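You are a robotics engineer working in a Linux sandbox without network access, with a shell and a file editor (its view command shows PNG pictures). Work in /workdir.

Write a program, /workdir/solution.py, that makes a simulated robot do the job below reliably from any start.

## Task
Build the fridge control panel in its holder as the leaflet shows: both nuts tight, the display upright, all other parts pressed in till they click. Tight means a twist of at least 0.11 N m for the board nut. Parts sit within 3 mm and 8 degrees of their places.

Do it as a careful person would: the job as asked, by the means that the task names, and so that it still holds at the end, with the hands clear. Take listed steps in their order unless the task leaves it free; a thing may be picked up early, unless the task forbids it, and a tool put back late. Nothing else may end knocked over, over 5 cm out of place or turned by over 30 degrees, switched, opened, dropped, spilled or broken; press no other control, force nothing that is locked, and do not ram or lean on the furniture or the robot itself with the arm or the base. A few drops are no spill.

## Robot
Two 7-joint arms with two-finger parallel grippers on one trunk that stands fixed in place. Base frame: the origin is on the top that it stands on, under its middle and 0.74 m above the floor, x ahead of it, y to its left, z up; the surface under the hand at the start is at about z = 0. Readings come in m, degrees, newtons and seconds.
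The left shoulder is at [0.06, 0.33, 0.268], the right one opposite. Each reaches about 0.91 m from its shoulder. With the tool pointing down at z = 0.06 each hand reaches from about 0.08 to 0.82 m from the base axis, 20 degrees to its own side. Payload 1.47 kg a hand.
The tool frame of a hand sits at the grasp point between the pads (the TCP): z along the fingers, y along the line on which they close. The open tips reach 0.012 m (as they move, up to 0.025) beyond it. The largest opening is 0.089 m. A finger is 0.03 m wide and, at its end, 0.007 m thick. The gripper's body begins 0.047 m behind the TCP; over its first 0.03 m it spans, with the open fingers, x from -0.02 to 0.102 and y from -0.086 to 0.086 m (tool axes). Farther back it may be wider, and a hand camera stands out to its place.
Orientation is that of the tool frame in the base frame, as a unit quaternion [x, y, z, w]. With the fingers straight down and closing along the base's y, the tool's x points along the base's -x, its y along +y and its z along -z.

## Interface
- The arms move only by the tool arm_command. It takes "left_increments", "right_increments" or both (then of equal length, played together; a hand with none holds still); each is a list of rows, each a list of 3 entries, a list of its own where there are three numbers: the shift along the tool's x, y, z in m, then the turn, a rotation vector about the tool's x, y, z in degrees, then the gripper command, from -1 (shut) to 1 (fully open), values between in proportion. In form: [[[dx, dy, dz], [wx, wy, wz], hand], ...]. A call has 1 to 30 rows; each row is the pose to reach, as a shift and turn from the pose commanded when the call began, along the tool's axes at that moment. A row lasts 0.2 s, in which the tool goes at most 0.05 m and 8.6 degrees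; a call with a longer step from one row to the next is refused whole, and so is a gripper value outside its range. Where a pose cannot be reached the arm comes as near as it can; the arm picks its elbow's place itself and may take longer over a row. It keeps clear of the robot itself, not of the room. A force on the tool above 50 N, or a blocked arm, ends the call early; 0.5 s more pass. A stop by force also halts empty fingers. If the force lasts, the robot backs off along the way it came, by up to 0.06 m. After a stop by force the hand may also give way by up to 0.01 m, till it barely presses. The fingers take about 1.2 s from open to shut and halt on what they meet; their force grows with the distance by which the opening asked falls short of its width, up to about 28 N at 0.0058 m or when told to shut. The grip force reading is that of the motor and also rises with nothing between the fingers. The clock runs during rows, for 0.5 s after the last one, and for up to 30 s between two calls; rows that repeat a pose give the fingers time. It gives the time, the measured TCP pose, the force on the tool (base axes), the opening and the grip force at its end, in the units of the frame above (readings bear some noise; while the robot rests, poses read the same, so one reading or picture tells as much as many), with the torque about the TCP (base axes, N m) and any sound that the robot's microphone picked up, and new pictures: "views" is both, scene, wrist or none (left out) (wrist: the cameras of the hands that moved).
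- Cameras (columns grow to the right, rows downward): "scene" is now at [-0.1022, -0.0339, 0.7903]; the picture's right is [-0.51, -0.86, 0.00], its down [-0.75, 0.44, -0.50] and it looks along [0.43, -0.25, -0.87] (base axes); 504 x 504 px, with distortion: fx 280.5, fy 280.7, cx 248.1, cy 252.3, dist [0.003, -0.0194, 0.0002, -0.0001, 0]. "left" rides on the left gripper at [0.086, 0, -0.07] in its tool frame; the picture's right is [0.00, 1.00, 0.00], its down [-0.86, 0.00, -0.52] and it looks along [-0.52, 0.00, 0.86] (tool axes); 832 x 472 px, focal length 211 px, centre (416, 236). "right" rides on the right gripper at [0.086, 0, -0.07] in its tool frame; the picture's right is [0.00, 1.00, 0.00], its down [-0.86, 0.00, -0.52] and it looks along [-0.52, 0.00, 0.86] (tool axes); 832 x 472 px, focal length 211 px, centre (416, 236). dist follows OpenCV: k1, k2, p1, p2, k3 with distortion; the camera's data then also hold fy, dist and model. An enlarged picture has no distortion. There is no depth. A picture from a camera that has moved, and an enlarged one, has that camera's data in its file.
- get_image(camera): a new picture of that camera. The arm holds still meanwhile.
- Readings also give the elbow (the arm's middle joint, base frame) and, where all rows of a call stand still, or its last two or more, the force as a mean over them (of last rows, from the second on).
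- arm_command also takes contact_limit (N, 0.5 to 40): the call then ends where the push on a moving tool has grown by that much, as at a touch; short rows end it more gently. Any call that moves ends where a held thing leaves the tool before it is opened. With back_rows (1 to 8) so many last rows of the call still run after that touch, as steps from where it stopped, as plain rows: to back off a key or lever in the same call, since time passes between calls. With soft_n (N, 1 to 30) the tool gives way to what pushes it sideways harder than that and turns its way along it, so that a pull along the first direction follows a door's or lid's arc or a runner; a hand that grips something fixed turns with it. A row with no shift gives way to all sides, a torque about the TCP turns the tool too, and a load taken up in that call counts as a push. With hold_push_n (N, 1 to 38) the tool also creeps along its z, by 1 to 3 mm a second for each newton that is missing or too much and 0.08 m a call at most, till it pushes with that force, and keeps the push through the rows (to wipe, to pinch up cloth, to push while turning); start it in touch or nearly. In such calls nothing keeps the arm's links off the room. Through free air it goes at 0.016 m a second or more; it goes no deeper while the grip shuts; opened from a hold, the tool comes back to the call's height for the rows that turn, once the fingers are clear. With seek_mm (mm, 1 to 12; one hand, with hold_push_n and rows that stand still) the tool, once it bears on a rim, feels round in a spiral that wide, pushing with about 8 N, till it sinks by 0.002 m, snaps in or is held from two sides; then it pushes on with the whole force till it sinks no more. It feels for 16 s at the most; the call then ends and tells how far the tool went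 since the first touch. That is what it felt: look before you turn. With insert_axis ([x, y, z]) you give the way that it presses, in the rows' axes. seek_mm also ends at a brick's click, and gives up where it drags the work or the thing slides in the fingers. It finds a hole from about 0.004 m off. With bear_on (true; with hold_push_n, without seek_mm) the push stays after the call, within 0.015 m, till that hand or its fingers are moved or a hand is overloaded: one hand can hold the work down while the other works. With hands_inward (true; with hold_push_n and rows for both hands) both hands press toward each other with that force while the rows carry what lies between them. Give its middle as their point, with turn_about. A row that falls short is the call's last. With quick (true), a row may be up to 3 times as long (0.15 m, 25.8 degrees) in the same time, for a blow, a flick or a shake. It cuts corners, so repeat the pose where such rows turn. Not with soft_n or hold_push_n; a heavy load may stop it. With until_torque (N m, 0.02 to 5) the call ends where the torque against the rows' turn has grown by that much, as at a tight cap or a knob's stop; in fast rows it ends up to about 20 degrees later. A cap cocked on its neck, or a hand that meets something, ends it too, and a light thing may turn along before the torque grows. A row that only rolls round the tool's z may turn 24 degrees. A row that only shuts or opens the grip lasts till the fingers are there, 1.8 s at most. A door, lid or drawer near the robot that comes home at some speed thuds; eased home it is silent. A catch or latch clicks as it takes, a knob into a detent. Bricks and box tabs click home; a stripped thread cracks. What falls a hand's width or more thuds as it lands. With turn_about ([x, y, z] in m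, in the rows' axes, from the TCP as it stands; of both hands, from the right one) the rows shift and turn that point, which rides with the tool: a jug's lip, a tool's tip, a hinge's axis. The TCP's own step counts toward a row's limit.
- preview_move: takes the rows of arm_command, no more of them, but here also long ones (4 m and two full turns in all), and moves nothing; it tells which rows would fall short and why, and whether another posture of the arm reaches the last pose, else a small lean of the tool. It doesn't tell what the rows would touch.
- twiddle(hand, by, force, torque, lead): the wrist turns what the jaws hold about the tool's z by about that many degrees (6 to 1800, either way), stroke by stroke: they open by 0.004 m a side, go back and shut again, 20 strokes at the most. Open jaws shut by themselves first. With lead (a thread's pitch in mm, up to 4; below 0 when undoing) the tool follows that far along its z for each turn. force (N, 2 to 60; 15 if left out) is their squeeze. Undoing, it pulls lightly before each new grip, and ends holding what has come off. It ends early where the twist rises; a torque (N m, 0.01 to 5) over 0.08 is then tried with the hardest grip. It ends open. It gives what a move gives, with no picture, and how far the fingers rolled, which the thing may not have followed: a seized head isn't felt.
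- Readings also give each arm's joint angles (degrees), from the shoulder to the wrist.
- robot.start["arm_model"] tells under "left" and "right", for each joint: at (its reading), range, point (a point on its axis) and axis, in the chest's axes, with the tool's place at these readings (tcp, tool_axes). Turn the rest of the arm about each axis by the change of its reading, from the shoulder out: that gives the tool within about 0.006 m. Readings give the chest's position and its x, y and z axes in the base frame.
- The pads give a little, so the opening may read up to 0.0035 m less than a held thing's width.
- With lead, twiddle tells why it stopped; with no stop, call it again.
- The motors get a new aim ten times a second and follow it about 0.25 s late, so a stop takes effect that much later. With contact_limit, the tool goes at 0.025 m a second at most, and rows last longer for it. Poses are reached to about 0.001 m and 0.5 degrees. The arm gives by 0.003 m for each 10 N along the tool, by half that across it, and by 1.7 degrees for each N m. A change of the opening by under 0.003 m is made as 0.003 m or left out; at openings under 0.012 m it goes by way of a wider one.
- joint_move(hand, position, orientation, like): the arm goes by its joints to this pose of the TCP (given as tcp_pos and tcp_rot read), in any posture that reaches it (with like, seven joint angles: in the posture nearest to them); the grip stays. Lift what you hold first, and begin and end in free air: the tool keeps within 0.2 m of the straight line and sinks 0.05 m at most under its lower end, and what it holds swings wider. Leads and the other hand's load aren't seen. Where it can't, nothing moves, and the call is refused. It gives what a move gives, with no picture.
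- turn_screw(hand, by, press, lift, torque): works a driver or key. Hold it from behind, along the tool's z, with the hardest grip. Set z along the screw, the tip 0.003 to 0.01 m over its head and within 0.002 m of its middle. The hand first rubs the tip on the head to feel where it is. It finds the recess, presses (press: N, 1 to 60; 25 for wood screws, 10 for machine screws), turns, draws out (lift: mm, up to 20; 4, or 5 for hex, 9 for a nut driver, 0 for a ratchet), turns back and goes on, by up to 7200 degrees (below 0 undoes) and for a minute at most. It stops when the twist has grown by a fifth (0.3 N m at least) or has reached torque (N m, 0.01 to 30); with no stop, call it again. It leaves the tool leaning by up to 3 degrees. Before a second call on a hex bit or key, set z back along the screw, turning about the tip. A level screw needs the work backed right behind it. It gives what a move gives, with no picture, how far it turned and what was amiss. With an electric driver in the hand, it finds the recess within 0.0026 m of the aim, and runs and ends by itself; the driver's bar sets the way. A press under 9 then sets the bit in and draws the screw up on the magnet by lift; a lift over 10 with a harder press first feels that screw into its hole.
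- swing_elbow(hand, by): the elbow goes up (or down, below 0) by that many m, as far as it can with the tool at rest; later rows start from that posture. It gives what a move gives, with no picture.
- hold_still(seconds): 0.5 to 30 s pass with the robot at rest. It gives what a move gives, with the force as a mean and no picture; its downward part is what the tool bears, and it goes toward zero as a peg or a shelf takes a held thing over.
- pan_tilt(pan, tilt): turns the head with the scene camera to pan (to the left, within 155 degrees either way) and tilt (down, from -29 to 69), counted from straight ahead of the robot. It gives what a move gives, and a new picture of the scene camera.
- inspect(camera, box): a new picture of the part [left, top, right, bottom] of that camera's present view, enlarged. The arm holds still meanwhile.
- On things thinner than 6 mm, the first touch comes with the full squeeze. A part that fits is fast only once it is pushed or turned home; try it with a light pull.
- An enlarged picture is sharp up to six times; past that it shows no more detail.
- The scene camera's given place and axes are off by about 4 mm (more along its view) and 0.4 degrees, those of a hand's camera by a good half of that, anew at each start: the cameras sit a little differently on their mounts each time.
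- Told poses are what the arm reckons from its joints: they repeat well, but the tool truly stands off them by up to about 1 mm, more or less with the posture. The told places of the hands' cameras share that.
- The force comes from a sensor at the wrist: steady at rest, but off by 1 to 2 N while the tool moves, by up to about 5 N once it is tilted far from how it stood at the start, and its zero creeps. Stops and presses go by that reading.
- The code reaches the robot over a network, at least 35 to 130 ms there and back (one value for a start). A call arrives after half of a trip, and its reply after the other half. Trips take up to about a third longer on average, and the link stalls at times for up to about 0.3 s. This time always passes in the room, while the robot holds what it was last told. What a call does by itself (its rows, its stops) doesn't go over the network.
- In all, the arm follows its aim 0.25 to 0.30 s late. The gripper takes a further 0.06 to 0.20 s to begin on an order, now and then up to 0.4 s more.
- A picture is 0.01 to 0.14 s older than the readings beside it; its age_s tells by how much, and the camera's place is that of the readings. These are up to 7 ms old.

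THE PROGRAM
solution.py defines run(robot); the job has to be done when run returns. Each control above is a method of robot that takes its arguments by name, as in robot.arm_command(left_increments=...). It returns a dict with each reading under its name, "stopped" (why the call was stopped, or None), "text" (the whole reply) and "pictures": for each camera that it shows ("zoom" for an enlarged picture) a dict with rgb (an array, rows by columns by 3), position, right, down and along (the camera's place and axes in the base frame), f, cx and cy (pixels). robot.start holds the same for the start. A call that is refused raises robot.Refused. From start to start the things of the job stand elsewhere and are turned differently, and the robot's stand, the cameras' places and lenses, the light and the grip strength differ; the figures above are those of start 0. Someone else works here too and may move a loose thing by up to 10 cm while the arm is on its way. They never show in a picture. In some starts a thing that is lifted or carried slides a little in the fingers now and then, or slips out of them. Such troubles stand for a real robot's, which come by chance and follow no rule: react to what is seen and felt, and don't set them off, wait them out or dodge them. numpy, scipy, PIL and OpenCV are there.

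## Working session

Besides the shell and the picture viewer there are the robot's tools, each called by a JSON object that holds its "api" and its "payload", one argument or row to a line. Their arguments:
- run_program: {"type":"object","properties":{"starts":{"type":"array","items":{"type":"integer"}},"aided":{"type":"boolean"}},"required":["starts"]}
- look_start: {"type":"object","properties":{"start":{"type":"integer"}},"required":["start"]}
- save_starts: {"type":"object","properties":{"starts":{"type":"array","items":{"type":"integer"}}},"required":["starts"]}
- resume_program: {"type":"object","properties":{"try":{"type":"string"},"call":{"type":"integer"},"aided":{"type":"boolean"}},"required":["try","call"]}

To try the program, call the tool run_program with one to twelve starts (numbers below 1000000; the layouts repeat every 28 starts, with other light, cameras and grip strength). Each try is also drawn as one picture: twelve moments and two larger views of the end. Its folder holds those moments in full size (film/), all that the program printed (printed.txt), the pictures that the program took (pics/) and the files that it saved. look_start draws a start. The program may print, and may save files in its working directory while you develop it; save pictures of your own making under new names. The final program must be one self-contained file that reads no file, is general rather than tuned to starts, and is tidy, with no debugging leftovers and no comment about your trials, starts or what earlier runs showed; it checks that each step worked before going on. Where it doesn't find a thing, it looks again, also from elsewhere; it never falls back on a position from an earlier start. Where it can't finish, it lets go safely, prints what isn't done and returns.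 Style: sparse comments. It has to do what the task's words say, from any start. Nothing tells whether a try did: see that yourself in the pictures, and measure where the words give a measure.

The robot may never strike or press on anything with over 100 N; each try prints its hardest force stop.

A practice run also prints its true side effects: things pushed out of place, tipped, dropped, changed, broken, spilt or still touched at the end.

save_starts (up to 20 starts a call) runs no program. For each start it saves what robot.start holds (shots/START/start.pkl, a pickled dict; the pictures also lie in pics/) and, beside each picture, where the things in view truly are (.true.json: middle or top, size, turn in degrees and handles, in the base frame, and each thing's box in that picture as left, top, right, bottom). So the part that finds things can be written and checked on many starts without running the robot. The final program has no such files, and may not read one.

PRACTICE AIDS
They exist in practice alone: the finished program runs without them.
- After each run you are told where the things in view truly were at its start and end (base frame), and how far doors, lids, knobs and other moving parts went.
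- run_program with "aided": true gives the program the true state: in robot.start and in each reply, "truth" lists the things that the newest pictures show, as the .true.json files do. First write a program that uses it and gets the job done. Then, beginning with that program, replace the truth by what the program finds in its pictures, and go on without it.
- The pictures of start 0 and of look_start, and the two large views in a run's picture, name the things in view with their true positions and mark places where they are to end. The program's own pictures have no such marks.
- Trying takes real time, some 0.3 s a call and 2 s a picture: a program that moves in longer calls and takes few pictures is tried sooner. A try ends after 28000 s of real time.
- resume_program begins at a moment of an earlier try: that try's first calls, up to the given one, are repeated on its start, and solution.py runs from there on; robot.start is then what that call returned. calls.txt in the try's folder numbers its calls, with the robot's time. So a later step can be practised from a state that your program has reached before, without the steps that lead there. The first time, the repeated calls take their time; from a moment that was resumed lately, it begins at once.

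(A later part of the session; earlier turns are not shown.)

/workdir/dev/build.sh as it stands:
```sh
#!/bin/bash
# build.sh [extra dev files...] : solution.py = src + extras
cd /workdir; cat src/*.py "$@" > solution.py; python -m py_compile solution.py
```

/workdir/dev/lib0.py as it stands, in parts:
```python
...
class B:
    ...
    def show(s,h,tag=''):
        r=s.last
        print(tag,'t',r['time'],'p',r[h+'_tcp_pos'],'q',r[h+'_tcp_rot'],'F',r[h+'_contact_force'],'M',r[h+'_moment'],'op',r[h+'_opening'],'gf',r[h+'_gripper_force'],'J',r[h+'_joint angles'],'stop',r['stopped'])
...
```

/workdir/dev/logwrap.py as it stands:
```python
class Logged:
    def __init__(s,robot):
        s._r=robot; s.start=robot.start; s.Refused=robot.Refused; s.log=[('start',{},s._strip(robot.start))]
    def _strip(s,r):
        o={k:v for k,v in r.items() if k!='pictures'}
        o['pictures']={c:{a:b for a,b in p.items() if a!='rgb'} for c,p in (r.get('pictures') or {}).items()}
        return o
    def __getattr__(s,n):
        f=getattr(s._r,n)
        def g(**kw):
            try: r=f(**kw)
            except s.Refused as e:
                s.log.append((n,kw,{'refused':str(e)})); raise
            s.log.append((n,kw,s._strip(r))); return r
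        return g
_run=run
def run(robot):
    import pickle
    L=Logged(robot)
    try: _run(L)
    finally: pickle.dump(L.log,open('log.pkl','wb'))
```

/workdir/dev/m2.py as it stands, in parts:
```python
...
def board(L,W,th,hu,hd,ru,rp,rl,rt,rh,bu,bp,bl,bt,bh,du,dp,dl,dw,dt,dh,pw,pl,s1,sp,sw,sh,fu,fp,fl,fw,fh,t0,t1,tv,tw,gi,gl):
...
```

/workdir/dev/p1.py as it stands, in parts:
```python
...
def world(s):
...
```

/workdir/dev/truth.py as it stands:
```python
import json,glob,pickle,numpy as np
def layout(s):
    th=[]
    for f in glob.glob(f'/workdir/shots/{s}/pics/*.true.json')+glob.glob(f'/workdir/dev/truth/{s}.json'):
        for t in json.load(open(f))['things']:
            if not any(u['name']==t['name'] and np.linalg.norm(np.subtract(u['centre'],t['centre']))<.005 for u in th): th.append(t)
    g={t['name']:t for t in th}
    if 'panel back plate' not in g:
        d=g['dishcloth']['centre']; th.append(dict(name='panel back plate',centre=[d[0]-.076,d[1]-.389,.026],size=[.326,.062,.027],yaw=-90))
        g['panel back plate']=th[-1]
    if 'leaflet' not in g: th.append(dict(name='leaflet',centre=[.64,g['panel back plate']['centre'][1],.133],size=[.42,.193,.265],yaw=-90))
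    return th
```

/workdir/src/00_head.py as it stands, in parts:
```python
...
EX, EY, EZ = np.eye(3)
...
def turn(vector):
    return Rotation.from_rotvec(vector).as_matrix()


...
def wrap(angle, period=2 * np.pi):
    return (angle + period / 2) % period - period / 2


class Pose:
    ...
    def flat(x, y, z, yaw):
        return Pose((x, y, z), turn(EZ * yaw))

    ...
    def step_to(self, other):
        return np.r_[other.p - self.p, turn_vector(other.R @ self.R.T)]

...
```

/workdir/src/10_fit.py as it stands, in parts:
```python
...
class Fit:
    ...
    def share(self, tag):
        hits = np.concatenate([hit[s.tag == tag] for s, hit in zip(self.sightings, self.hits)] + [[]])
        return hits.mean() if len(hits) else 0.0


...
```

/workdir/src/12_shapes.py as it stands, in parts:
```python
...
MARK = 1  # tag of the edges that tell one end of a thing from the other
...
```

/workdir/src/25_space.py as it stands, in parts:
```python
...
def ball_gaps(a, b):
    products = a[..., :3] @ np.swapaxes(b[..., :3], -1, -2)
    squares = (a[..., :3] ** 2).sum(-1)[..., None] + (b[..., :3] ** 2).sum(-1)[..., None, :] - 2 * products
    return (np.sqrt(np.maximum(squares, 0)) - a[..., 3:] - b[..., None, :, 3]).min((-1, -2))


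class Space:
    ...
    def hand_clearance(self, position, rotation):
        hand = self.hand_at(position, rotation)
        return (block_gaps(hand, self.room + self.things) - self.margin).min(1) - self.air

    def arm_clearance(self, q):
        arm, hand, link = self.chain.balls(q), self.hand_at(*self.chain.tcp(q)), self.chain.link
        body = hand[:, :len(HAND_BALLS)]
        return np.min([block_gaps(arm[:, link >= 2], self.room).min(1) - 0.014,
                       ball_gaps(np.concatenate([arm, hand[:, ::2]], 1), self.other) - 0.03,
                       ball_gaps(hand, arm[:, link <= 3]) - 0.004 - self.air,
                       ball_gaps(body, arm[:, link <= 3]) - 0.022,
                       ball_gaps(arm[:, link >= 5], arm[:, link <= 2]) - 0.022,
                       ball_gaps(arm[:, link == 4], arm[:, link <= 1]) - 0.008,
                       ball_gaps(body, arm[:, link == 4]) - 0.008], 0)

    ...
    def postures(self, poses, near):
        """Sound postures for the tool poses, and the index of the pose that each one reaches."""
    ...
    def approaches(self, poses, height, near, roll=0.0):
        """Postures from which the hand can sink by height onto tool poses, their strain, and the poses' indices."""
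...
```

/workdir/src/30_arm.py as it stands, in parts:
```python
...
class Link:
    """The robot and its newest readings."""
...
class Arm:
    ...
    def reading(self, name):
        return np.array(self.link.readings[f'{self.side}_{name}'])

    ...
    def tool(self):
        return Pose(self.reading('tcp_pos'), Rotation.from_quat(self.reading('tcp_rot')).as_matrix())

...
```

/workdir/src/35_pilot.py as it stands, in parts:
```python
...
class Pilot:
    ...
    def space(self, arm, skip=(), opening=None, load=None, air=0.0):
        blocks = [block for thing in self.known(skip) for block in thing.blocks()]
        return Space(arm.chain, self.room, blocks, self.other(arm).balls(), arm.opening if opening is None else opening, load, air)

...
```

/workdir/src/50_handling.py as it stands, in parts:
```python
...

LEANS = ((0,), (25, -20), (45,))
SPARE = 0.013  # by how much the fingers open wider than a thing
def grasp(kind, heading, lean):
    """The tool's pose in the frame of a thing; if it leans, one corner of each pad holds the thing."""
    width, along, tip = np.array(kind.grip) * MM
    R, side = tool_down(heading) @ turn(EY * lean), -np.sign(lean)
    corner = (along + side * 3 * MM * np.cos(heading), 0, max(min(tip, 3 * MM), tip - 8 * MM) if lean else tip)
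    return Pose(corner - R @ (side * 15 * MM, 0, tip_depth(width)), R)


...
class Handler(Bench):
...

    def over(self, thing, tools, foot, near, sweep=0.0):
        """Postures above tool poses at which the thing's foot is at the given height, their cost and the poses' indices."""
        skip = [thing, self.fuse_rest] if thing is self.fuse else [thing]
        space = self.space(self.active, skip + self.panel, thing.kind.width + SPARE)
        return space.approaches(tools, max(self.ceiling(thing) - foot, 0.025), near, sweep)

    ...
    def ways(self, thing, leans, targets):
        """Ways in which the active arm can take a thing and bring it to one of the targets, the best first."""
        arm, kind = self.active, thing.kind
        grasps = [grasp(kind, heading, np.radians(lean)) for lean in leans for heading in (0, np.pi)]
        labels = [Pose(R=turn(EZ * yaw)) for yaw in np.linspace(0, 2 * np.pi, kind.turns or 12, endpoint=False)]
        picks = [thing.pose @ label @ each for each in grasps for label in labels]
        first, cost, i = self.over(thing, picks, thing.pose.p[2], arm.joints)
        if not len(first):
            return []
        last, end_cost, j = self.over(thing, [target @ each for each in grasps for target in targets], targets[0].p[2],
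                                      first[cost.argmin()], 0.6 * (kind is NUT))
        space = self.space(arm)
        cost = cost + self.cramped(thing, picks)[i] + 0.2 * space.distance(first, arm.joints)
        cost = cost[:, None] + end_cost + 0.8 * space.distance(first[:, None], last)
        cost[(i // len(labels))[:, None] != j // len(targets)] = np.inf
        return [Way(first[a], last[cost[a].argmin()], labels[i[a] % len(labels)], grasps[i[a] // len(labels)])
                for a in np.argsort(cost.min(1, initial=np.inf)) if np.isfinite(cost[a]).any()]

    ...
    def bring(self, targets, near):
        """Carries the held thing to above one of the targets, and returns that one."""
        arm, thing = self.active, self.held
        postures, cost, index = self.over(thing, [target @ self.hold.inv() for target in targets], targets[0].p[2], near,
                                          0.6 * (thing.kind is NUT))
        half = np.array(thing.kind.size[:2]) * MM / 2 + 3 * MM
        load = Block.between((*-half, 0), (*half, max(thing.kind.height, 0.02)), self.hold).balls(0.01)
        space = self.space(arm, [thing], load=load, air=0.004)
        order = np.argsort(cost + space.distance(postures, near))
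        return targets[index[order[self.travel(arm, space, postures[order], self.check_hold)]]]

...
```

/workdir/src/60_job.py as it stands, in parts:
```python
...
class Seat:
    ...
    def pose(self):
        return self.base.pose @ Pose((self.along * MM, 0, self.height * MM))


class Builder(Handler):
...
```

View /tmp/s.png

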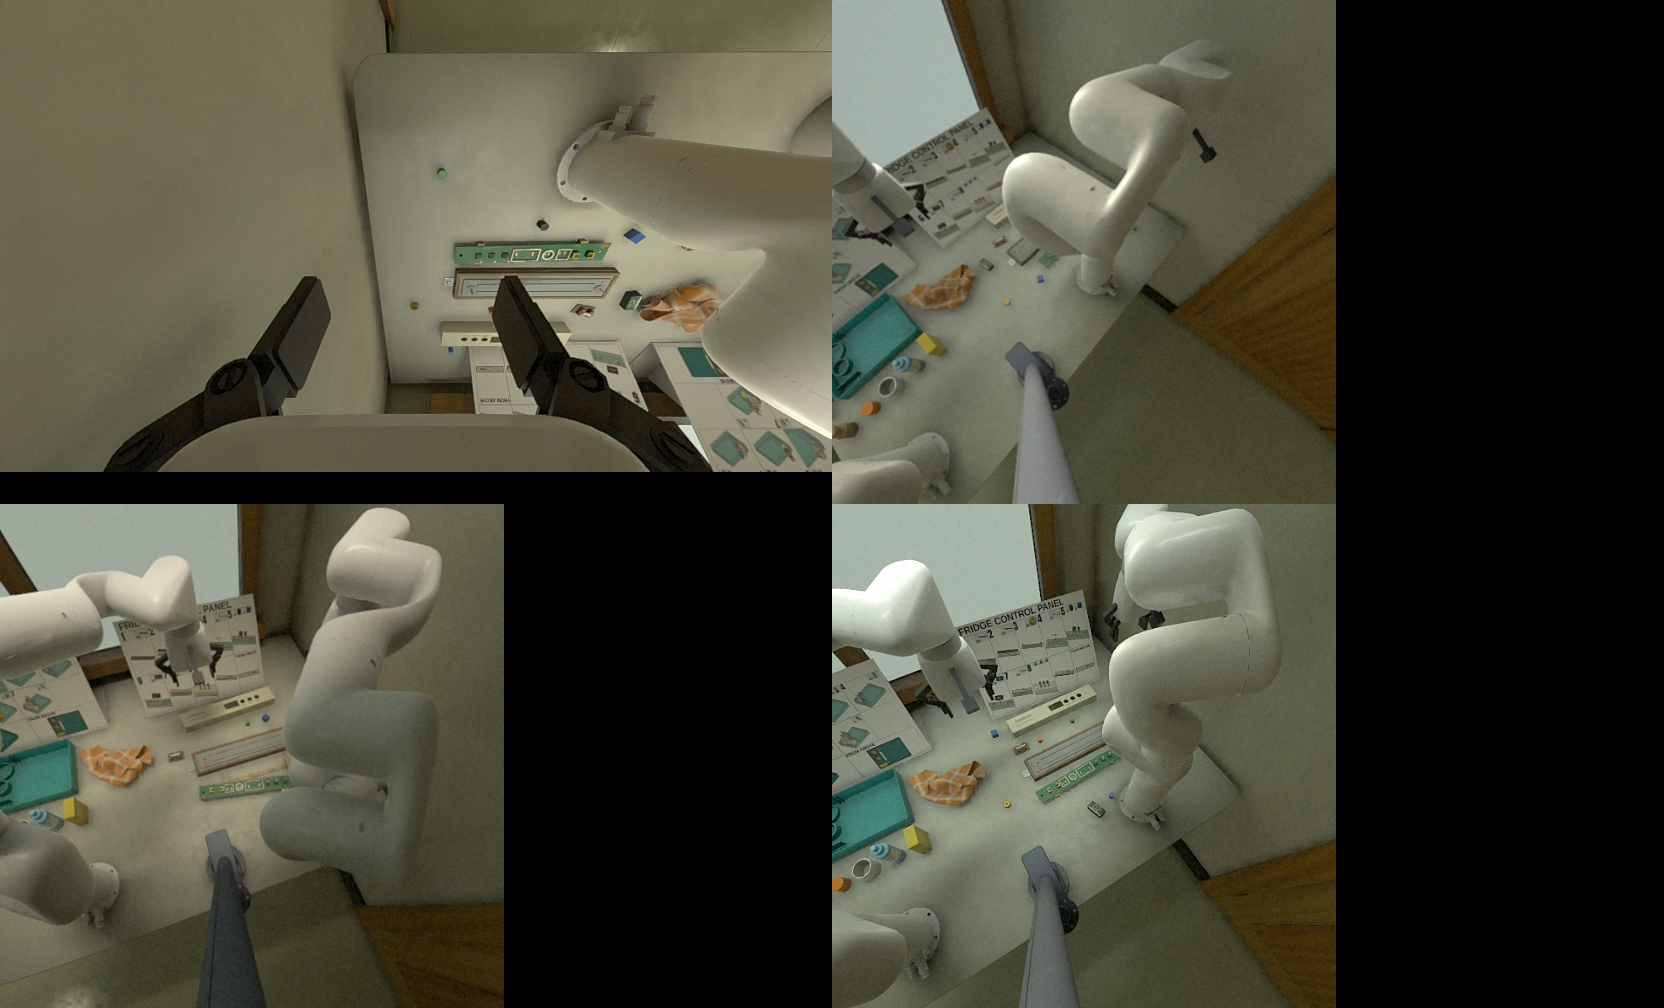

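```bash
cd /workdir && cat > dev/p2.py <<'EOF'
from p1 import *
for s,k in ((0,'blue cap'),(14,'blue cap'),(3,'nut')):
    B=world(s); th=[t for t in B.things if t.pose and t.kind.name==k][-1]; B.board.pose=B.seats[B.board].pose; B.board.fitted=True
    for arm in (B.right,B.left):
        B.use(arm); sp=B.space(arm,[th]+B.panel,th.kind.width+SPARE); out=[]
        for lean in (0,25,-20,-35,45,60):
            picks=[th.pose@Pose(R=turn(EZ*y))@grasp(th.kind,0,np.radians(lean)) for y in np.arange(24)*np.pi/12]
            hc=sp.hand_clearance(np.array([p.p for p in picks]),np.array([p.R for p in picks]))
            q,i=sp.postures(picks,arm.joints); q2,c,i2=sp.approaches(picks,.06,arm.joints)
            out.append(f'{lean}: hand {(hc>0).sum()} post {len(set(i))} appr {len(set(i2))} '+(f'c{c.min():.1f}' if len(c) else ''))
        print(s,arm.side,' | '.join(out))
EOF
python dev/p2.py | grep -v ' no '
```

```text
0 right 0: hand 24 post 0 appr 0  | 25: hand 24 post 0 appr 0  | -20: hand 24 post 0 appr 0  | -35: hand 24 post 0 appr 0  | 45: hand 24 post 0 appr 0  | 60: hand 24 post 4 appr 4 c1.4
0 left 0: hand 24 post 0 appr 0  | 25: hand 24 post 0 appr 0  | -20: hand 24 post 0 appr 0  | -35: hand 24 post 0 appr 0  | 45: hand 24 post 0 appr 0  | 60: hand 24 post 0 appr 0 
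14 right 0: hand 24 post 0 appr 0  | 25: hand 24 post 0 appr 0  | -20: hand 24 post 0 appr 0  | -35: hand 24 post 0 appr 0  | 45: hand 24 post 0 appr 0  | 60: hand 24 post 0 appr 0 
14 left 0: hand 24 post 0 appr 0  | 25: hand 24 post 0 appr 0  | -20: hand 24 post 0 appr 0  | -35: hand 24 post 0 appr 0  | 45: hand 24 post 0 appr 0  | 60: hand 24 post 0 appr 0 
3 right 0: hand 0 post 0 appr 0  | 25: hand 0 post 0 appr 0  | -20: hand 0 post 0 appr 0  | -35: hand 8 post 7 appr 7 c0.0 | 45: hand 8 post 6 appr 6 c0.0 | 60: hand 9 post 5 appr 5 c0.0
3 left 0: hand 0 post 0 appr 0  | 25: hand 0 post 0 appr 0  | -20: hand 0 post 0 appr 0  | -35: hand 8 post 0 appr 0  | 45: hand 8 post 3 appr 2 c0.6 | 60: hand 9 post 4 appr 3 c0.0
```

```bash
cd /workdir && python - <<'EOF'
def sub(f,a,b):
    s=open(f).read(); assert s.count(a)==1,(f,a,s.count(a)); open(f,'w').write(s.replace(a,b))
sub('src/25_space.py','''                       ball_gaps(np.concatenate([arm, hand[:, ::2]], 1), self.other) - 0.03,
                       ball_gaps(hand, arm[:, link <= 3]) - 0.004 - self.air,
                       ball_gaps(body, arm[:, link <= 3]) - 0.022,''','''                       ball_gaps(np.concatenate([arm, body], 1), self.other) - 0.022,
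                       ball_gaps(hand, self.other) - 0.004 - self.air,
                       ball_gaps(hand, arm[:, link <= 3]) - 0.004 - self.air,
                       ball_gaps(body, arm[:, link <= 3]) - 0.022,''')
sub('src/50_handling.py','''LEANS = ((0,), (25, -20), (45,))''','''LEANS = ((0,), (25, -20), (45, -35))''')
sub('src/50_handling.py','''    def over(self, thing, tools, foot, near, sweep=0.0):
        """Postures above tool poses at which the thing's foot is at the given height, their cost and the poses' indices."""
''','''    def over(self, thing, tools, foot, near):
        """Postures above tool poses at which the thing's foot is at the given height, their cost and the poses' indices."""
        roll = 0.5 if thing.kind is NUT and foot > 0.02 else 0.0
''')
sub('src/50_handling.py','0.025), near, sweep)','0.025), near, roll)')
sub('src/50_handling.py','''targets[0].p[2],
                                      first[cost.argmin()], 0.6 * (kind is NUT))''','''targets[0].p[2],
                                      first[cost.argmin()])''')
sub('src/50_handling.py','''targets[0].p[2], near,
                                          0.6 * (thing.kind is NUT))''','''targets[0].p[2], near)''')
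EOF
python dev/p2.py | grep -v ' no '
cat > dev/spy.py <<'EOF'


# ---- dev trace
import sys as _sys, time as _time
np.set_printoptions(precision=1,suppress=True,linewidth=200)
_TR=open('trace.txt','w'); _S={'b':None,'truth':[],'n':0,'t':0}
_NAMES={'holder':'panel back plate','board':'circuit board','cover':'panel cover','display':'number display','nut':'board nut','orange cap':'orange key cap','blue cap':'blue key cap','green cap':'green key cap'}
def _say(*a): print(f"{_S['n']:4d} t{_S['t']:.0f}",*a,file=_TR,flush=True)
def _truth(kind,pose):
    ts=[t for t in _S['truth'] if t['name']==_NAMES.get(kind.name,kind.name)]
    if not ts: return ''
    c=pose((0,0,.013 if kind is BOARD else kind.height/2)); t=min(ts,key=lambda t:np.linalg.norm(c-t['centre']))
    ey=wrap(np.degrees(pose.yaw)-t['yaw'],360/kind.turns) if kind.turns and 'yaw' in t else 0
    return f" TRUE err{(c-t['centre'])*1e3} yaw{ey:.1f} tilt{t.get('tilt')} z{t.get('foot_top_z')}"
_call=Link.call
def _c(s,name,**k):
    _S['n']+=1
    try: r=_call(s,name,**k)
    except Refusal as e: _say('REFUSED',str(e)[:300]); raise
    _S['t']=r.get('time',_S['t'])
    if r.get('truth'): _S['truth']=r['truth']
    if r.get('stopped') and 'as was asked' not in r['stopped']: _say('STOP',name,r['stopped'][:200])
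    if r.get('heard'): _say('HEARD',r['heard'])
    for l in r.get('text','').split('\n'):
        if any(w in l for w in ('leant','fell short','falls short','bumped','touched','slid','slip')): _say('TEXT',l[:200])
    return r
Link.call=_c
_fp=fit_pose
def fit_pose(views,shape,pose,*a,**k):
    p,f=_fp(views,shape,pose,*a,**k); who=_sys._getframe(1).f_code.co_name
    if who in ('measure_plate','measure_hold','aim'):
        kind=[q for q in (BOARD,COVER,FUSE,DISPLAY,RELAY,BUZZER,NUT,*CAPS) if q.shape is shape]; d=pose.step_to(p)
        _say('  fit',who,kind[0].name if kind else 'pin/plate',f's{f.score:.2f} n{f.count} d{d[:3]@Pose.flat(0,0,0,pose.yaw).R*1e3} r{np.degrees(d[3:]@Pose.flat(0,0,0,pose.yaw).R)}',_truth(kind[0],p) if kind else '')
    return p,f
def _wrap(cls,name,show):
    f=getattr(cls,name)
    def g(s,*a,**k):
        try: r=f(s,*a,**k)
        except Exception as e:
            if not getattr(e,'_said',0): e._said=1; _say('RAISE',name,type(e).__name__,e)
            raise
        if show: _say(name,show(s,r,*a))
        return r
    setattr(cls,name,g)
_bf=best_fit
def best_fit(views,kind,poses,slack):
    p,f=_bf(views,kind,poses,slack)
    if _sys._getframe(1).f_code.co_name!='find': _say('  best',kind.name,f's{f.score:.2f} m{f.share(MARK):.2f} n{f.count} d{(p.p-poses[0].p)*1e3} tilt{np.degrees(p.tilt):.1f}',_truth(kind,p))
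    return p,f
_rf=refine
def refine(views,kind,pose,slack):
    p,f=_rf(views,kind,pose,slack)
    if _sys._getframe(1).f_code.co_name=='confirm': _say('  refine',kind.name,f's{f.score:.2f} n{f.count} d{(p.p-pose.p)*1e3} tilt{np.degrees(p.tilt):.1f}',_truth(kind,p))
    return p,f
_wrap(Bench,'survey',lambda s,r:' '.join(f"{t.kind.name}{t.pose.p*1e3 if t.pose else None}" for t in s.things)+f' wall{s.wall:.3f} leaflet{s.leaflet.p*1e3}')
_wrap(Bench,'search',lambda s,r,t,*a:f'{t.kind.name} {t.pose.p*1e3}'+_truth(t.kind,t.pose))
_wrap(Handler,'take',lambda s,r,t,*a:f'== {t.kind.name} {s.active.side} o{s.active.opening*1e3:.1f} lean{180-np.degrees(s.active.tool.tilt):.0f} q{np.degrees(s.active.joints).round()}')
_wrap(Handler,'put_down',lambda s,r,*a:'')
_wrap(Handler,'recover',lambda s,r,*a:'')
_wrap(Builder,'touch',lambda s,r,*a:f'{r*1e3:.1f}')
_wrap(Builder,'push',lambda s,r,*a:f"{r} {a}")
_wrap(Builder,'screw',lambda s,r,*a:f"{r}")
_wrap(Builder,'fit',None)
_wrap(Builder,'build',None)
_wrap(Arm,'sink',lambda s,r,*a:f"{r*1e3:.1f} of {a[0]*1e3:.0f} F{s.reading('contact_force')}")
_st=Builder.stroke
def _stroke(s,sweep,pace,torque,*a):
    r=_st(s,sweep,pace,torque,*a); _S['turn']=_S.get('turn',0)+sweep
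    if r or pace<5: _say('stroke',sweep,pace,torque,r,'sum',_S['turn'])
    return r
Builder.stroke=_stroke
EOF
dev/build.sh dev/spy.py dev/logwrap.py && echo ok
```

```text
0 right 0: hand 24 post 0 appr 0  | 25: hand 24 post 0 appr 0  | -20: hand 24 post 0 appr 0  | -35: hand 24 post 0 appr 0  | 45: hand 24 post 0 appr 0  | 60: hand 24 post 4 appr 4 c1.4
0 left 0: hand 24 post 0 appr 0  | 25: hand 24 post 0 appr 0  | -20: hand 24 post 0 appr 0  | -35: hand 24 post 0 appr 0  | 45: hand 24 post 0 appr 0  | 60: hand 24 post 4 appr 0 
14 right 0: hand 24 post 0 appr 0  | 25: hand 24 post 0 appr 0  | -20: hand 24 post 0 appr 0  | -35: hand 24 post 0 appr 0  | 45: hand 24 post 0 appr 0  | 60: hand 24 post 0 appr 0 
14 left 0: hand 24 post 0 appr 0  | 25: hand 24 post 0 appr 0  | -20: hand 24 post 0 appr 0  | -35: hand 24 post 0 appr 0  | 45: hand 24 post 0 appr 0  | 60: hand 24 post 0 appr 0 
3 right 0: hand 0 post 0 appr 0  | 25: hand 0 post 0 appr 0  | -20: hand 0 post 0 appr 0  | -35: hand 8 post 7 appr 7 c0.0 | 45: hand 8 post 6 appr 6 c0.0 | 60: hand 9 post 5 appr 5 c0.0
3 left 0: hand 0 post 0 appr 0  | 25: hand 0 post 0 appr 0  | -20: hand 0 post 0 appr 0  | -35: hand 8 post 0 appr 0  | 45: hand 8 post 3 appr 2 c0.4 | 60: hand 9 post 4 appr 3 c0.0
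ok
```

{"api": "run_program", "payload": {
  "starts": [6,1,20,25,2,11],
  "aided": true
}}

```text
start 6: the program ran to its end; ended at 237 s after 118 calls; force stops 0; side effects: none; picture: runs/019_start6/film.png
truly, at the start (base frame, m): circuit board middle [0.206, -0.202, 0.025], turned -93.0 degrees; board nut middle [0.343, 0.073, 0.006], turned -178.0 degrees; board nut middle [0.397, -0.254, 0.006], turned 67.0 degrees; fuse middle [0.399, -0.004, 0.015], turned -97.0 degrees; relay middle [0.301, 0.118, 0.009], turned -88.0 degrees; buzzer middle [0.413, -0.438, 0.009], turned -105.0 degrees; number display middle [0.217, 0.0, 0.009], turned -179.0 degrees; panel cover middle [0.48, -0.165, 0.017], turned -90.0 degrees; orange key cap middle [0.279, -0.449, 0.008], turned -87.0 degrees; blue key cap middle [0.127, -0.041, 0.008], turned -81.0 degrees; green key cap middle [0.382, -0.121, 0.008], turned 115.0 degrees; fuse rest middle [0.399, -0.004, 0.007], turned -97.0 degrees; panel back plate middle [0.315, -0.165, 0.026], turned -90.0 degrees; board rest middle [0.206, -0.202, 0.006], turned -93.0 degrees; leaflet middle [0.646, -0.198, 0.133], turned -85.0 degrees; dishcloth middle [0.391, 0.224, 0.016], its own corners [[0.37, 0.206, 0.001], [0.388, 0.119, 0.009], [0.335, 0.232, 0.035], [0.481, 0.317, 0.001]], 32% lying open
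truly, at the end (base frame, m): circuit board middle [0.314, -0.164, 0.039], turned -90.0 degrees; board nut middle [0.343, 0.073, 0.006], turned -178.0 degrees; board nut middle [0.315, -0.303, 0.039], turned 68.0 degrees; fuse middle [0.399, -0.004, 0.015], turned -97.0 degrees; relay middle [0.301, 0.118, 0.009], turned -88.0 degrees; buzzer middle [0.413, -0.438, 0.009], turned -105.0 degrees; number display middle [0.217, 0.0, 0.009], turned -179.0 degrees; panel cover middle [0.48, -0.165, 0.017], turned -90.0 degrees; orange key cap middle [0.279, -0.449, 0.008], turned -87.0 degrees; blue key cap middle [0.127, -0.041, 0.008], turned -81.0 degrees; green key cap middle [0.382, -0.121, 0.008], turned 115.0 degrees; panel back plate middle [0.315, -0.165, 0.026], turned -90.0 degrees; board rest middle [0.206, -0.202, 0.006], turned -93.0 degrees; fuse rest middle [0.399, -0.004, 0.007], turned -97.0 degrees; leaflet middle [0.646, -0.198, 0.133], turned -85.0 degrees; scouring block middle [0.265, 0.346, 0.039], turned 0.0 degrees
Stopped, because a nut is not tight. Not fitted: nut, nut, fuse, buzzer, relay, display, cover, orange cap, blue cap, green cap.

start 1: the program ran to its end; ended at 643 s after 318 calls; force stops 0; side effects: none; picture: runs/019_start1/film.png
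truly, at the start (base frame, m): circuit board middle [0.106, -0.027, 0.013], turned 87.0 degrees; board nut middle [0.242, 0.005, 0.006], turned 70.0 degrees; board nut middle [0.292, -0.432, 0.006], turned -172.0 degrees; fuse middle [0.387, 0.01, 0.015], turned -90.0 degrees; relay middle [0.524, 0.032, 0.009], turned 113.0 degrees; buzzer middle [0.369, -0.16, 0.009], turned 164.0 degrees; number display middle [0.469, -0.419, 0.009], turned 106.0 degrees; panel cover middle [0.472, -0.181, 0.017], turned -92.0 degrees; orange key cap middle [0.256, -0.345, 0.008], turned -3.0 degrees; blue key cap middle [0.342, -0.396, 0.008], turned 110.0 degrees; green key cap middle [0.4, -0.407, 0.008], turned 31.0 degrees; fuse rest middle [0.388, 0.01, 0.007], turned -90.0 degrees; panel back plate middle [0.315, -0.165, 0.026], turned -90.0 degrees; board rest middle [0.174, -0.216, 0.006], turned -85.0 degrees; leaflet middle [0.633, -0.223, 0.133], turned -93.0 degrees; dishcloth middle [0.391, 0.224, 0.016], its own corners [[0.37, 0.205, 0.001], [0.388, 0.119, 0.009], [0.335, 0.232, 0.035], [0.481, 0.317, 0.001]], 32% lying open
truly, at the end (base frame, m): circuit board middle [0.315, -0.166, 0.039], turned -90.0 degrees; board nut middle [0.314, -0.303, 0.034], turned 3.0 degrees; board nut middle [0.315, -0.027, 0.034], turned -125.0 degrees; fuse middle [0.316, -0.067, 0.038], turned -90.0 degrees; relay middle [0.524, 0.032, 0.009], turned 113.0 degrees; buzzer middle [0.369, -0.16, 0.009], turned 164.0 degrees; number display middle [0.469, -0.419, 0.009], turned 106.0 degrees; panel cover middle [0.472, -0.181, 0.017], turned -92.0 degrees; orange key cap middle [0.256, -0.345, 0.008], turned -3.0 degrees; blue key cap middle [0.342, -0.396, 0.008], turned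 110.0 degrees; green key cap middle [0.4, -0.407, 0.008], turned 31.0 degrees; panel back plate middle [0.315, -0.165, 0.026], turned -90.0 degrees; fuse rest middle [0.388, 0.01, 0.007], turned -90.0 degrees; board rest middle [0.174, -0.216, 0.006], turned -85.0 degrees; leaflet middle [0.633, -0.223, 0.133], turned -93.0 degrees; scouring block middle [0.265, 0.346, 0.039], turned 0.0 degrees
Trying again: the right arm was stopped on its way.
Trying again: the fingers do not get round the buzzer.
Trying again: the fingers do not get round the buzzer.
Trying again: the fingers do not get round the buzzer.
Trying again: the fingers do not get round the buzzer.
Trying again: the fingers do not get round the buzzer.
Trying again: the fingers do not get round the buzzer.
Trying again: the fingers do not get round the buzzer.
Trying again: the fingers do not get round the buzzer.
Stopped, because the buzzer could not be fitted. Not fitted: buzzer, relay, display, cover, orange cap, blue cap, green cap.

start 20: the program ran to its end; ended at 851 s after 477 calls; force stops 0; side effects: none; picture: runs/019_start20/film.png
truly, at the start (base frame, m): circuit board middle [0.146, -0.042, 0.025], turned -94.0 degrees; board nut middle [0.423, 0.092, 0.006], turned -93.0 degrees; board nut middle [0.538, -0.334, 0.006], turned 88.0 degrees; fuse middle [0.405, 0.005, 0.015], turned -81.0 degrees; relay middle [0.506, 0.072, 0.009], turned -99.0 degrees; buzzer middle [0.39, -0.179, 0.009], turned -40.0 degrees; number display middle [0.277, 0.089, 0.009], turned 75.0 degrees; panel cover middle [0.501, -0.128, 0.017], turned -88.0 degrees; orange key cap middle [0.269, -0.375, 0.008], turned 13.0 degrees; blue key cap middle [0.524, -0.381, 0.008],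 turned 24.0 degrees; leaflet middle [0.653, -0.059, 0.133], turned -91.0 degrees; fuse rest middle [0.405, 0.005, 0.007], turned -81.0 degrees; panel back plate middle [0.315, -0.165, 0.026], turned -90.0 degrees; dishcloth middle [0.391, 0.224, 0.016], its own corners [[0.37, 0.206, 0.001], [0.388, 0.119, 0.009], [0.335, 0.232, 0.035], [0.481, 0.317, 0.001]], 32% lying open; board rest middle [0.198, -0.134, 0.006], turned -74.0 degrees
truly, at the end (base frame, m): circuit board middle [0.316, -0.165, 0.039], turned -90.0 degrees; board nut middle [0.316, -0.302, 0.034], turned -140.0 degrees; board nut middle [0.316, -0.026, 0.034], turned 109.0 degrees; fuse middle [0.316, -0.066, 0.038], turned -90.0 degrees; relay middle [0.316, -0.103, 0.038], turned -90.0 degrees; buzzer middle [0.316, -0.133, 0.038], turned -71.0 degrees; number display middle [0.315, -0.177, 0.038], turned -90.0 degrees; panel cover middle [0.316, -0.164, 0.035], turned -90.0 degrees; orange key cap middle [0.315, -0.217, 0.054], turned 73.0 degrees; blue key cap middle [0.315, -0.243, 0.054], turned 54.0 degrees; green key cap middle [0.315, -0.269, 0.054], turned 100.0 degrees; scouring block middle [0.265, 0.346, 0.039], turned 0.0 degrees; mist bottle middle [0.265, 0.417, 0.056], turned -90.0 degrees; dishcloth middle [0.391, 0.224, 0.016], its own corners [[0.37, 0.206, 0.001], [0.388, 0.119, 0.009], [0.335, 0.232, 0.035], [0.481, 0.317, 0.001]], 32% lying open; drip cup middle [0.265, 0.488, 0.022], turned -90.0 degrees; teal cleaning caddy middle [0.425, 0.477, 0.023], turned -90.0 degrees
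The panel is built.

start 25: the program ran to its end; ended at 306 s after 206 calls; force stops 0; side effects: none; picture: runs/019_start25/film.png
truly, at the start (base frame, m): circuit board middle [0.195, -0.309, 0.022], turned -106.0 degrees; board nut middle [0.333, -0.14, 0.006], turned 1.0 degrees; board nut middle [0.355, -0.573, 0.006], turned -110.0 degrees; fuse middle [0.39, -0.172, 0.015], turned -72.0 degrees; relay middle [0.475, -0.124, 0.009], turned -150.0 degrees; buzzer middle [0.206, -0.525, 0.009], turned -167.0 degrees; number display middle [0.289, -0.039, 0.009], turned -138.0 degrees; panel cover middle [0.477, -0.386, 0.017], turned -94.0 degrees; orange key cap middle [0.226, -0.561, 0.008], turned -168.0 degrees; blue key cap middle [0.198, -0.612, 0.008], turned -112.0 degrees; green key cap middle [0.149, -0.56, 0.008], turned -17.0 degrees; dishcloth middle [0.391, 0.024, 0.016], its own corners [[0.37, 0.005, 0.001], [0.388, -0.081, 0.009], [0.335, 0.032, 0.035], [0.481, 0.117, 0.001]], 32% lying open; fuse rest middle [0.39, -0.172, 0.007], turned -72.0 degrees; scouring block middle [0.265, 0.146, 0.039], turned 0.0 degrees; leaflet middle [0.631, -0.32, 0.133], turned -91.0 degrees; mist bottle middle [0.265, 0.217, 0.056], turned -90.0 degrees
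truly, at the end (base frame, m): circuit board middle [0.195, -0.309, 0.022], turned -106.0 degrees; board nut middle [0.333, -0.14, 0.006], turned 1.0 degrees; board nut middle [0.355, -0.573, 0.006], turned -110.0 degrees; fuse middle [0.39, -0.172, 0.015], turned -72.0 degrees; relay middle [0.475, -0.124, 0.009], turned -150.0 degrees; buzzer middle [0.206, -0.525, 0.009], turned -167.0 degrees; number display middle [0.289, -0.039, 0.009], turned -138.0 degrees; panel cover middle [0.477, -0.386, 0.017], turned -94.0 degrees; orange key cap middle [0.226, -0.561, 0.008], turned -168.0 degrees; blue key cap middle [0.198, -0.612, 0.008], turned -112.0 degrees; board rest middle [0.22, -0.359, 0.006], turned -92.0 degrees; panel back plate middle [0.315, -0.365, 0.026], turned -90.0 degrees; fuse rest middle [0.39, -0.172, 0.007], turned -72.0 degrees; dishcloth middle [0.391, 0.024, 0.016], its own corners [[0.37, 0.005, 0.001], [0.388, -0.081, 0.009], [0.335, 0.032, 0.035], [0.481, 0.117, 0.001]], 32% lying open; scouring block middle [0.265, 0.146, 0.039], turned 0.0 degrees; handle divider middle [0.41, 0.455, 0.069], turned -90.0 degrees
Trying again: there is no free way for the right arm.
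Trying again: there is no free way for the right arm.
Trying again: there is no free way for the right arm.
Trying again: there is no free way for the right arm.
Trying again: there is no free way for the right arm.
Trying again: there is no free way for the right arm.
Trying again: there is no free way for the right arm.
Trying again: there is no free way for the right arm.
Stopped, because the board could not be fitted. Not fitted: board, nut, nut, fuse, buzzer, relay, display, cover, orange cap, blue cap, green cap.

start 2: the program ran to its end; ended at 187 s after 77 calls; force stops 0; side effects: none; picture: runs/019_start2/film.png
truly, at the start (base frame, m): circuit board middle [0.225, -0.253, 0.025], turned 92.0 degrees; board nut middle [0.369, 0.01, 0.006], turned 131.0 degrees; board nut middle [0.252, -0.092, 0.006], turned 125.0 degrees; fuse middle [0.409, -0.081, 0.015], turned -97.0 degrees; relay middle [0.155, 0.063, 0.009], turned -92.0 degrees; buzzer middle [0.387, -0.413, 0.009], turned 80.0 degrees; number display middle [0.178, -0.008, 0.009], turned 71.0 degrees; panel cover middle [0.476, -0.212, 0.017], turned -88.0 degrees; orange key cap middle [0.393, -0.222, 0.008], turned 107.0 degrees; blue key cap middle [0.411, -0.494, 0.008], turned 9.0 degrees; green key cap middle [0.15, -0.196, 0.008], turned 111.0 degrees; fuse rest middle [0.409, -0.081, 0.007], turned -97.0 degrees; panel back plate middle [0.315, -0.215, 0.026], turned -90.0 degrees; leaflet middle [0.645, -0.256, 0.133], turned -84.0 degrees; board rest middle [0.213, -0.23, 0.006], turned -91.0 degrees; dishcloth middle [0.391, 0.174, 0.016], its own corners [[0.37, 0.155, 0.001], [0.388, 0.069, 0.009], [0.335, 0.182, 0.035], [0.481, 0.267, 0.001]],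 32% lying open
truly, at the end (base frame, m): circuit board middle [0.263, -0.231, 0.033], turned 36.0 degrees; board nut middle [0.369, 0.01, 0.006], turned 131.0 degrees; board nut middle [0.252, -0.092, 0.006], turned 125.0 degrees; fuse middle [0.409, -0.081, 0.015], turned -97.0 degrees; relay middle [0.155, 0.063, 0.009], turned -92.0 degrees; buzzer middle [0.387, -0.413, 0.009], turned 80.0 degrees; number display middle [0.178, -0.008, 0.009], turned 71.0 degrees; panel cover middle [0.476, -0.212, 0.017], turned -88.0 degrees; orange key cap middle [0.393, -0.222, 0.008], turned 107.0 degrees; blue key cap middle [0.411, -0.494, 0.008], turned 9.0 degrees; green key cap middle [0.15, -0.196, 0.008], turned 111.0 degrees; panel back plate middle [0.316, -0.215, 0.026], turned -90.0 degrees; board rest middle [0.213, -0.23, 0.006], turned -91.0 degrees; fuse rest middle [0.409, -0.081, 0.007], turned -97.0 degrees; mist bottle middle [0.265, 0.367, 0.056], turned -90.0 degrees; scouring block middle [0.265, 0.296, 0.039], turned 0.0 degrees
Trying again: the right arm was stopped on its way.
Stopped, because the board is nowhere to be seen. Not fitted: board, nut, nut, fuse, buzzer, relay, display, cover, orange cap, blue cap, green cap.

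start 11: the program crashed; ended at 21575 s after 13695 calls; force stops 0; side effects: none; picture: runs/019_start11/film.png
truly, at the start (base frame, m): circuit board middle [0.216, -0.139, 0.025], turned 79.0 degrees; board nut middle [0.415, -0.089, 0.006], turned -146.0 degrees; board nut middle [0.234, -0.354, 0.006], turned -8.0 degrees; fuse middle [0.409, 0.044, 0.015], turned -85.0 degrees; relay middle [0.071, -0.123, 0.009], turned -96.0 degrees; buzzer middle [0.502, 0.036, 0.009], turned 11.0 degrees; number display middle [0.402, -0.194, 0.009], turned 109.0 degrees; panel cover middle [0.48, -0.165, 0.017], turned -90.0 degrees; orange key cap middle [0.377, -0.348, 0.008], turned -179.0 degrees; blue key cap middle [0.173, -0.334, 0.008], turned -164.0 degrees; green key cap middle [0.415, -0.14, 0.008], turned -25.0 degrees; leaflet middle [0.631, -0.172, 0.133], turned -90.0 degrees; fuse rest middle [0.41, 0.044, 0.007], turned -85.0 degrees; panel back plate middle [0.315, -0.165, 0.026], turned -90.0 degrees; dishcloth middle [0.391, 0.224, 0.016], its own corners [[0.37, 0.206, 0.001], [0.388, 0.119, 0.009], [0.335, 0.232, 0.035], [0.481, 0.317, 0.001]], 32% lying open; board rest middle [0.223, -0.118, 0.006], turned -89.0 degrees
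truly, at the end (base frame, m): circuit board middle [0.316, -0.164, 0.039], turned -90.0 degrees; board nut middle [0.316, -0.303, 0.034], turned 169.0 degrees; board nut middle [0.316, -0.027, 0.034], turned 104.0 degrees; fuse middle [0.316, -0.066, 0.038], turned -90.0 degrees; relay middle [0.142, -0.122, 0.009], turned -90.0 degrees; buzzer middle [0.316, -0.132, 0.038], turned -19.0 degrees; number display middle [0.402, -0.194, 0.009], turned 109.0 degrees; panel cover middle [0.48, -0.246, 0.017], turned -90.0 degrees; orange key cap middle [0.377, -0.348, 0.008], turned -179.0 degrees; blue key cap middle [0.173, -0.334, 0.008], turned -164.0 degrees; green key cap middle [0.415, -0.14, 0.008], turned -25.0 degrees; board rest middle [0.223, -0.118, 0.006], turned -89.0 degrees; panel back plate middle [0.316, -0.165, 0.026], turned -90.0 degrees; fuse rest middle [0.41, 0.044, 0.007], turned -85.0 degrees; scouring block middle [0.265, 0.346, 0.039], turned 0.0 degrees; mist bottle middle [0.265, 0.417, 0.056], turned -90.0 degrees
", line 1476, in take
    self.sight(thing)
    ~~~~~~~~~~^^^^^^^
  File "solution.py", line 1453, in sight
    pose, fit = best_fit([view], kind, [before] if kind.long else lies(kind, before), 5 * MM)
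                ~~~~~~~~^^^^^^^^^^^^^^^^^^^^^^^^^^^^^^^^^^^^^^^^^^^^^^^^^^^^^^^^^^^^^^^^^^^^^
  File "solution.py", line 1823, in best_fit
    p,f=_bf(views,kind,poses,slack)
        ~~~^^^^^^^^^^^^^^^^^^^^^^^^
  File "solution.py", line 703, in best_fit
    return max((refine(views, kind, pose, slack) for pose in poses), key=lambda pair: pair[1].score + 0.3 * pair[1].share(MARK))
  File "solution.py", line 703, in <genexpr>
    return max((refine(views, kind, pose, slack) for pose in poses), key=lambda pair: pair[1].score + 0.3 * pair[1].share(MARK))
                ~~~~~~^^^^^^^^^^^^^^^^^^^^^^^^^^
  File "solution.py", line 1828, in refine
    p,f=_rf(views,kind,pose,slack)
        ~~~^^^^^^^^^^^^^^^^^^^^^^^
  File "solution.py", line 686, in refine
    return fit_pose(views, kind.shape, pose, spread=(2 * slack, 2 * slack, 0.2 if kind.turns else 1e-6), search=search)
  File "solution.py", line 1806, in fit_pose
    p,f=_fp(views,shape,pose,*a,**k); who=_sys._getframe(1).f_code.co_name
        ~~~^^^^^^^^^^^^^^^^^^^^^^^^^
  File "solution.py", line 399, in fit_pose
    fit = fit_edges(items, np.zeros(len(free)), np.array(spread), search, **more)
  File "solution.py", line 364, in fit_edges
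    sightings = sight(far)
  File "solution.py", line 347, in sight
    return [s for s in (Sighting(*item, x, far) for item in items) if len(s.index)]
                       ^^^^^^^^^^^^^^^^^^^^^^^^^^^^^^^^^^^^^^^^^^^
  File "solution.py", line 347, in <genexpr>
    return [s for s in (Sighting(*item, x, far) for item in items) if len(s.index)]
                        ~~~~~~~~^^^^^^^^^^^^^^^
  File "solution.py", line 273, in __init__
    self.origin = self.pixels(x)
                  ~~~~~~~~~~~^^^
  File "solution.py", line 295, in pixels
    pose, camera = self.place(x, self.view)
                   ~~~~~~~~~~^^^^^^^^^^^^^^
  File "solution.py", line 398, in <lambda>
    items = [(view, shape, lambda x, view: (posed(x), view.camera)) for view in views]
                                            ~~~~~^^^
  File "solution.py", line 396, in posed
    return frame @ local.nudged(step)
                   ~~~~~~~~~~~~^^^^^^
  File "solution.py", line 67, in nudged
    return Pose(self.p + step[:3], turn(step[3:6]) @ self.R)
RecursionError: maximum recursion depth exceeded
```

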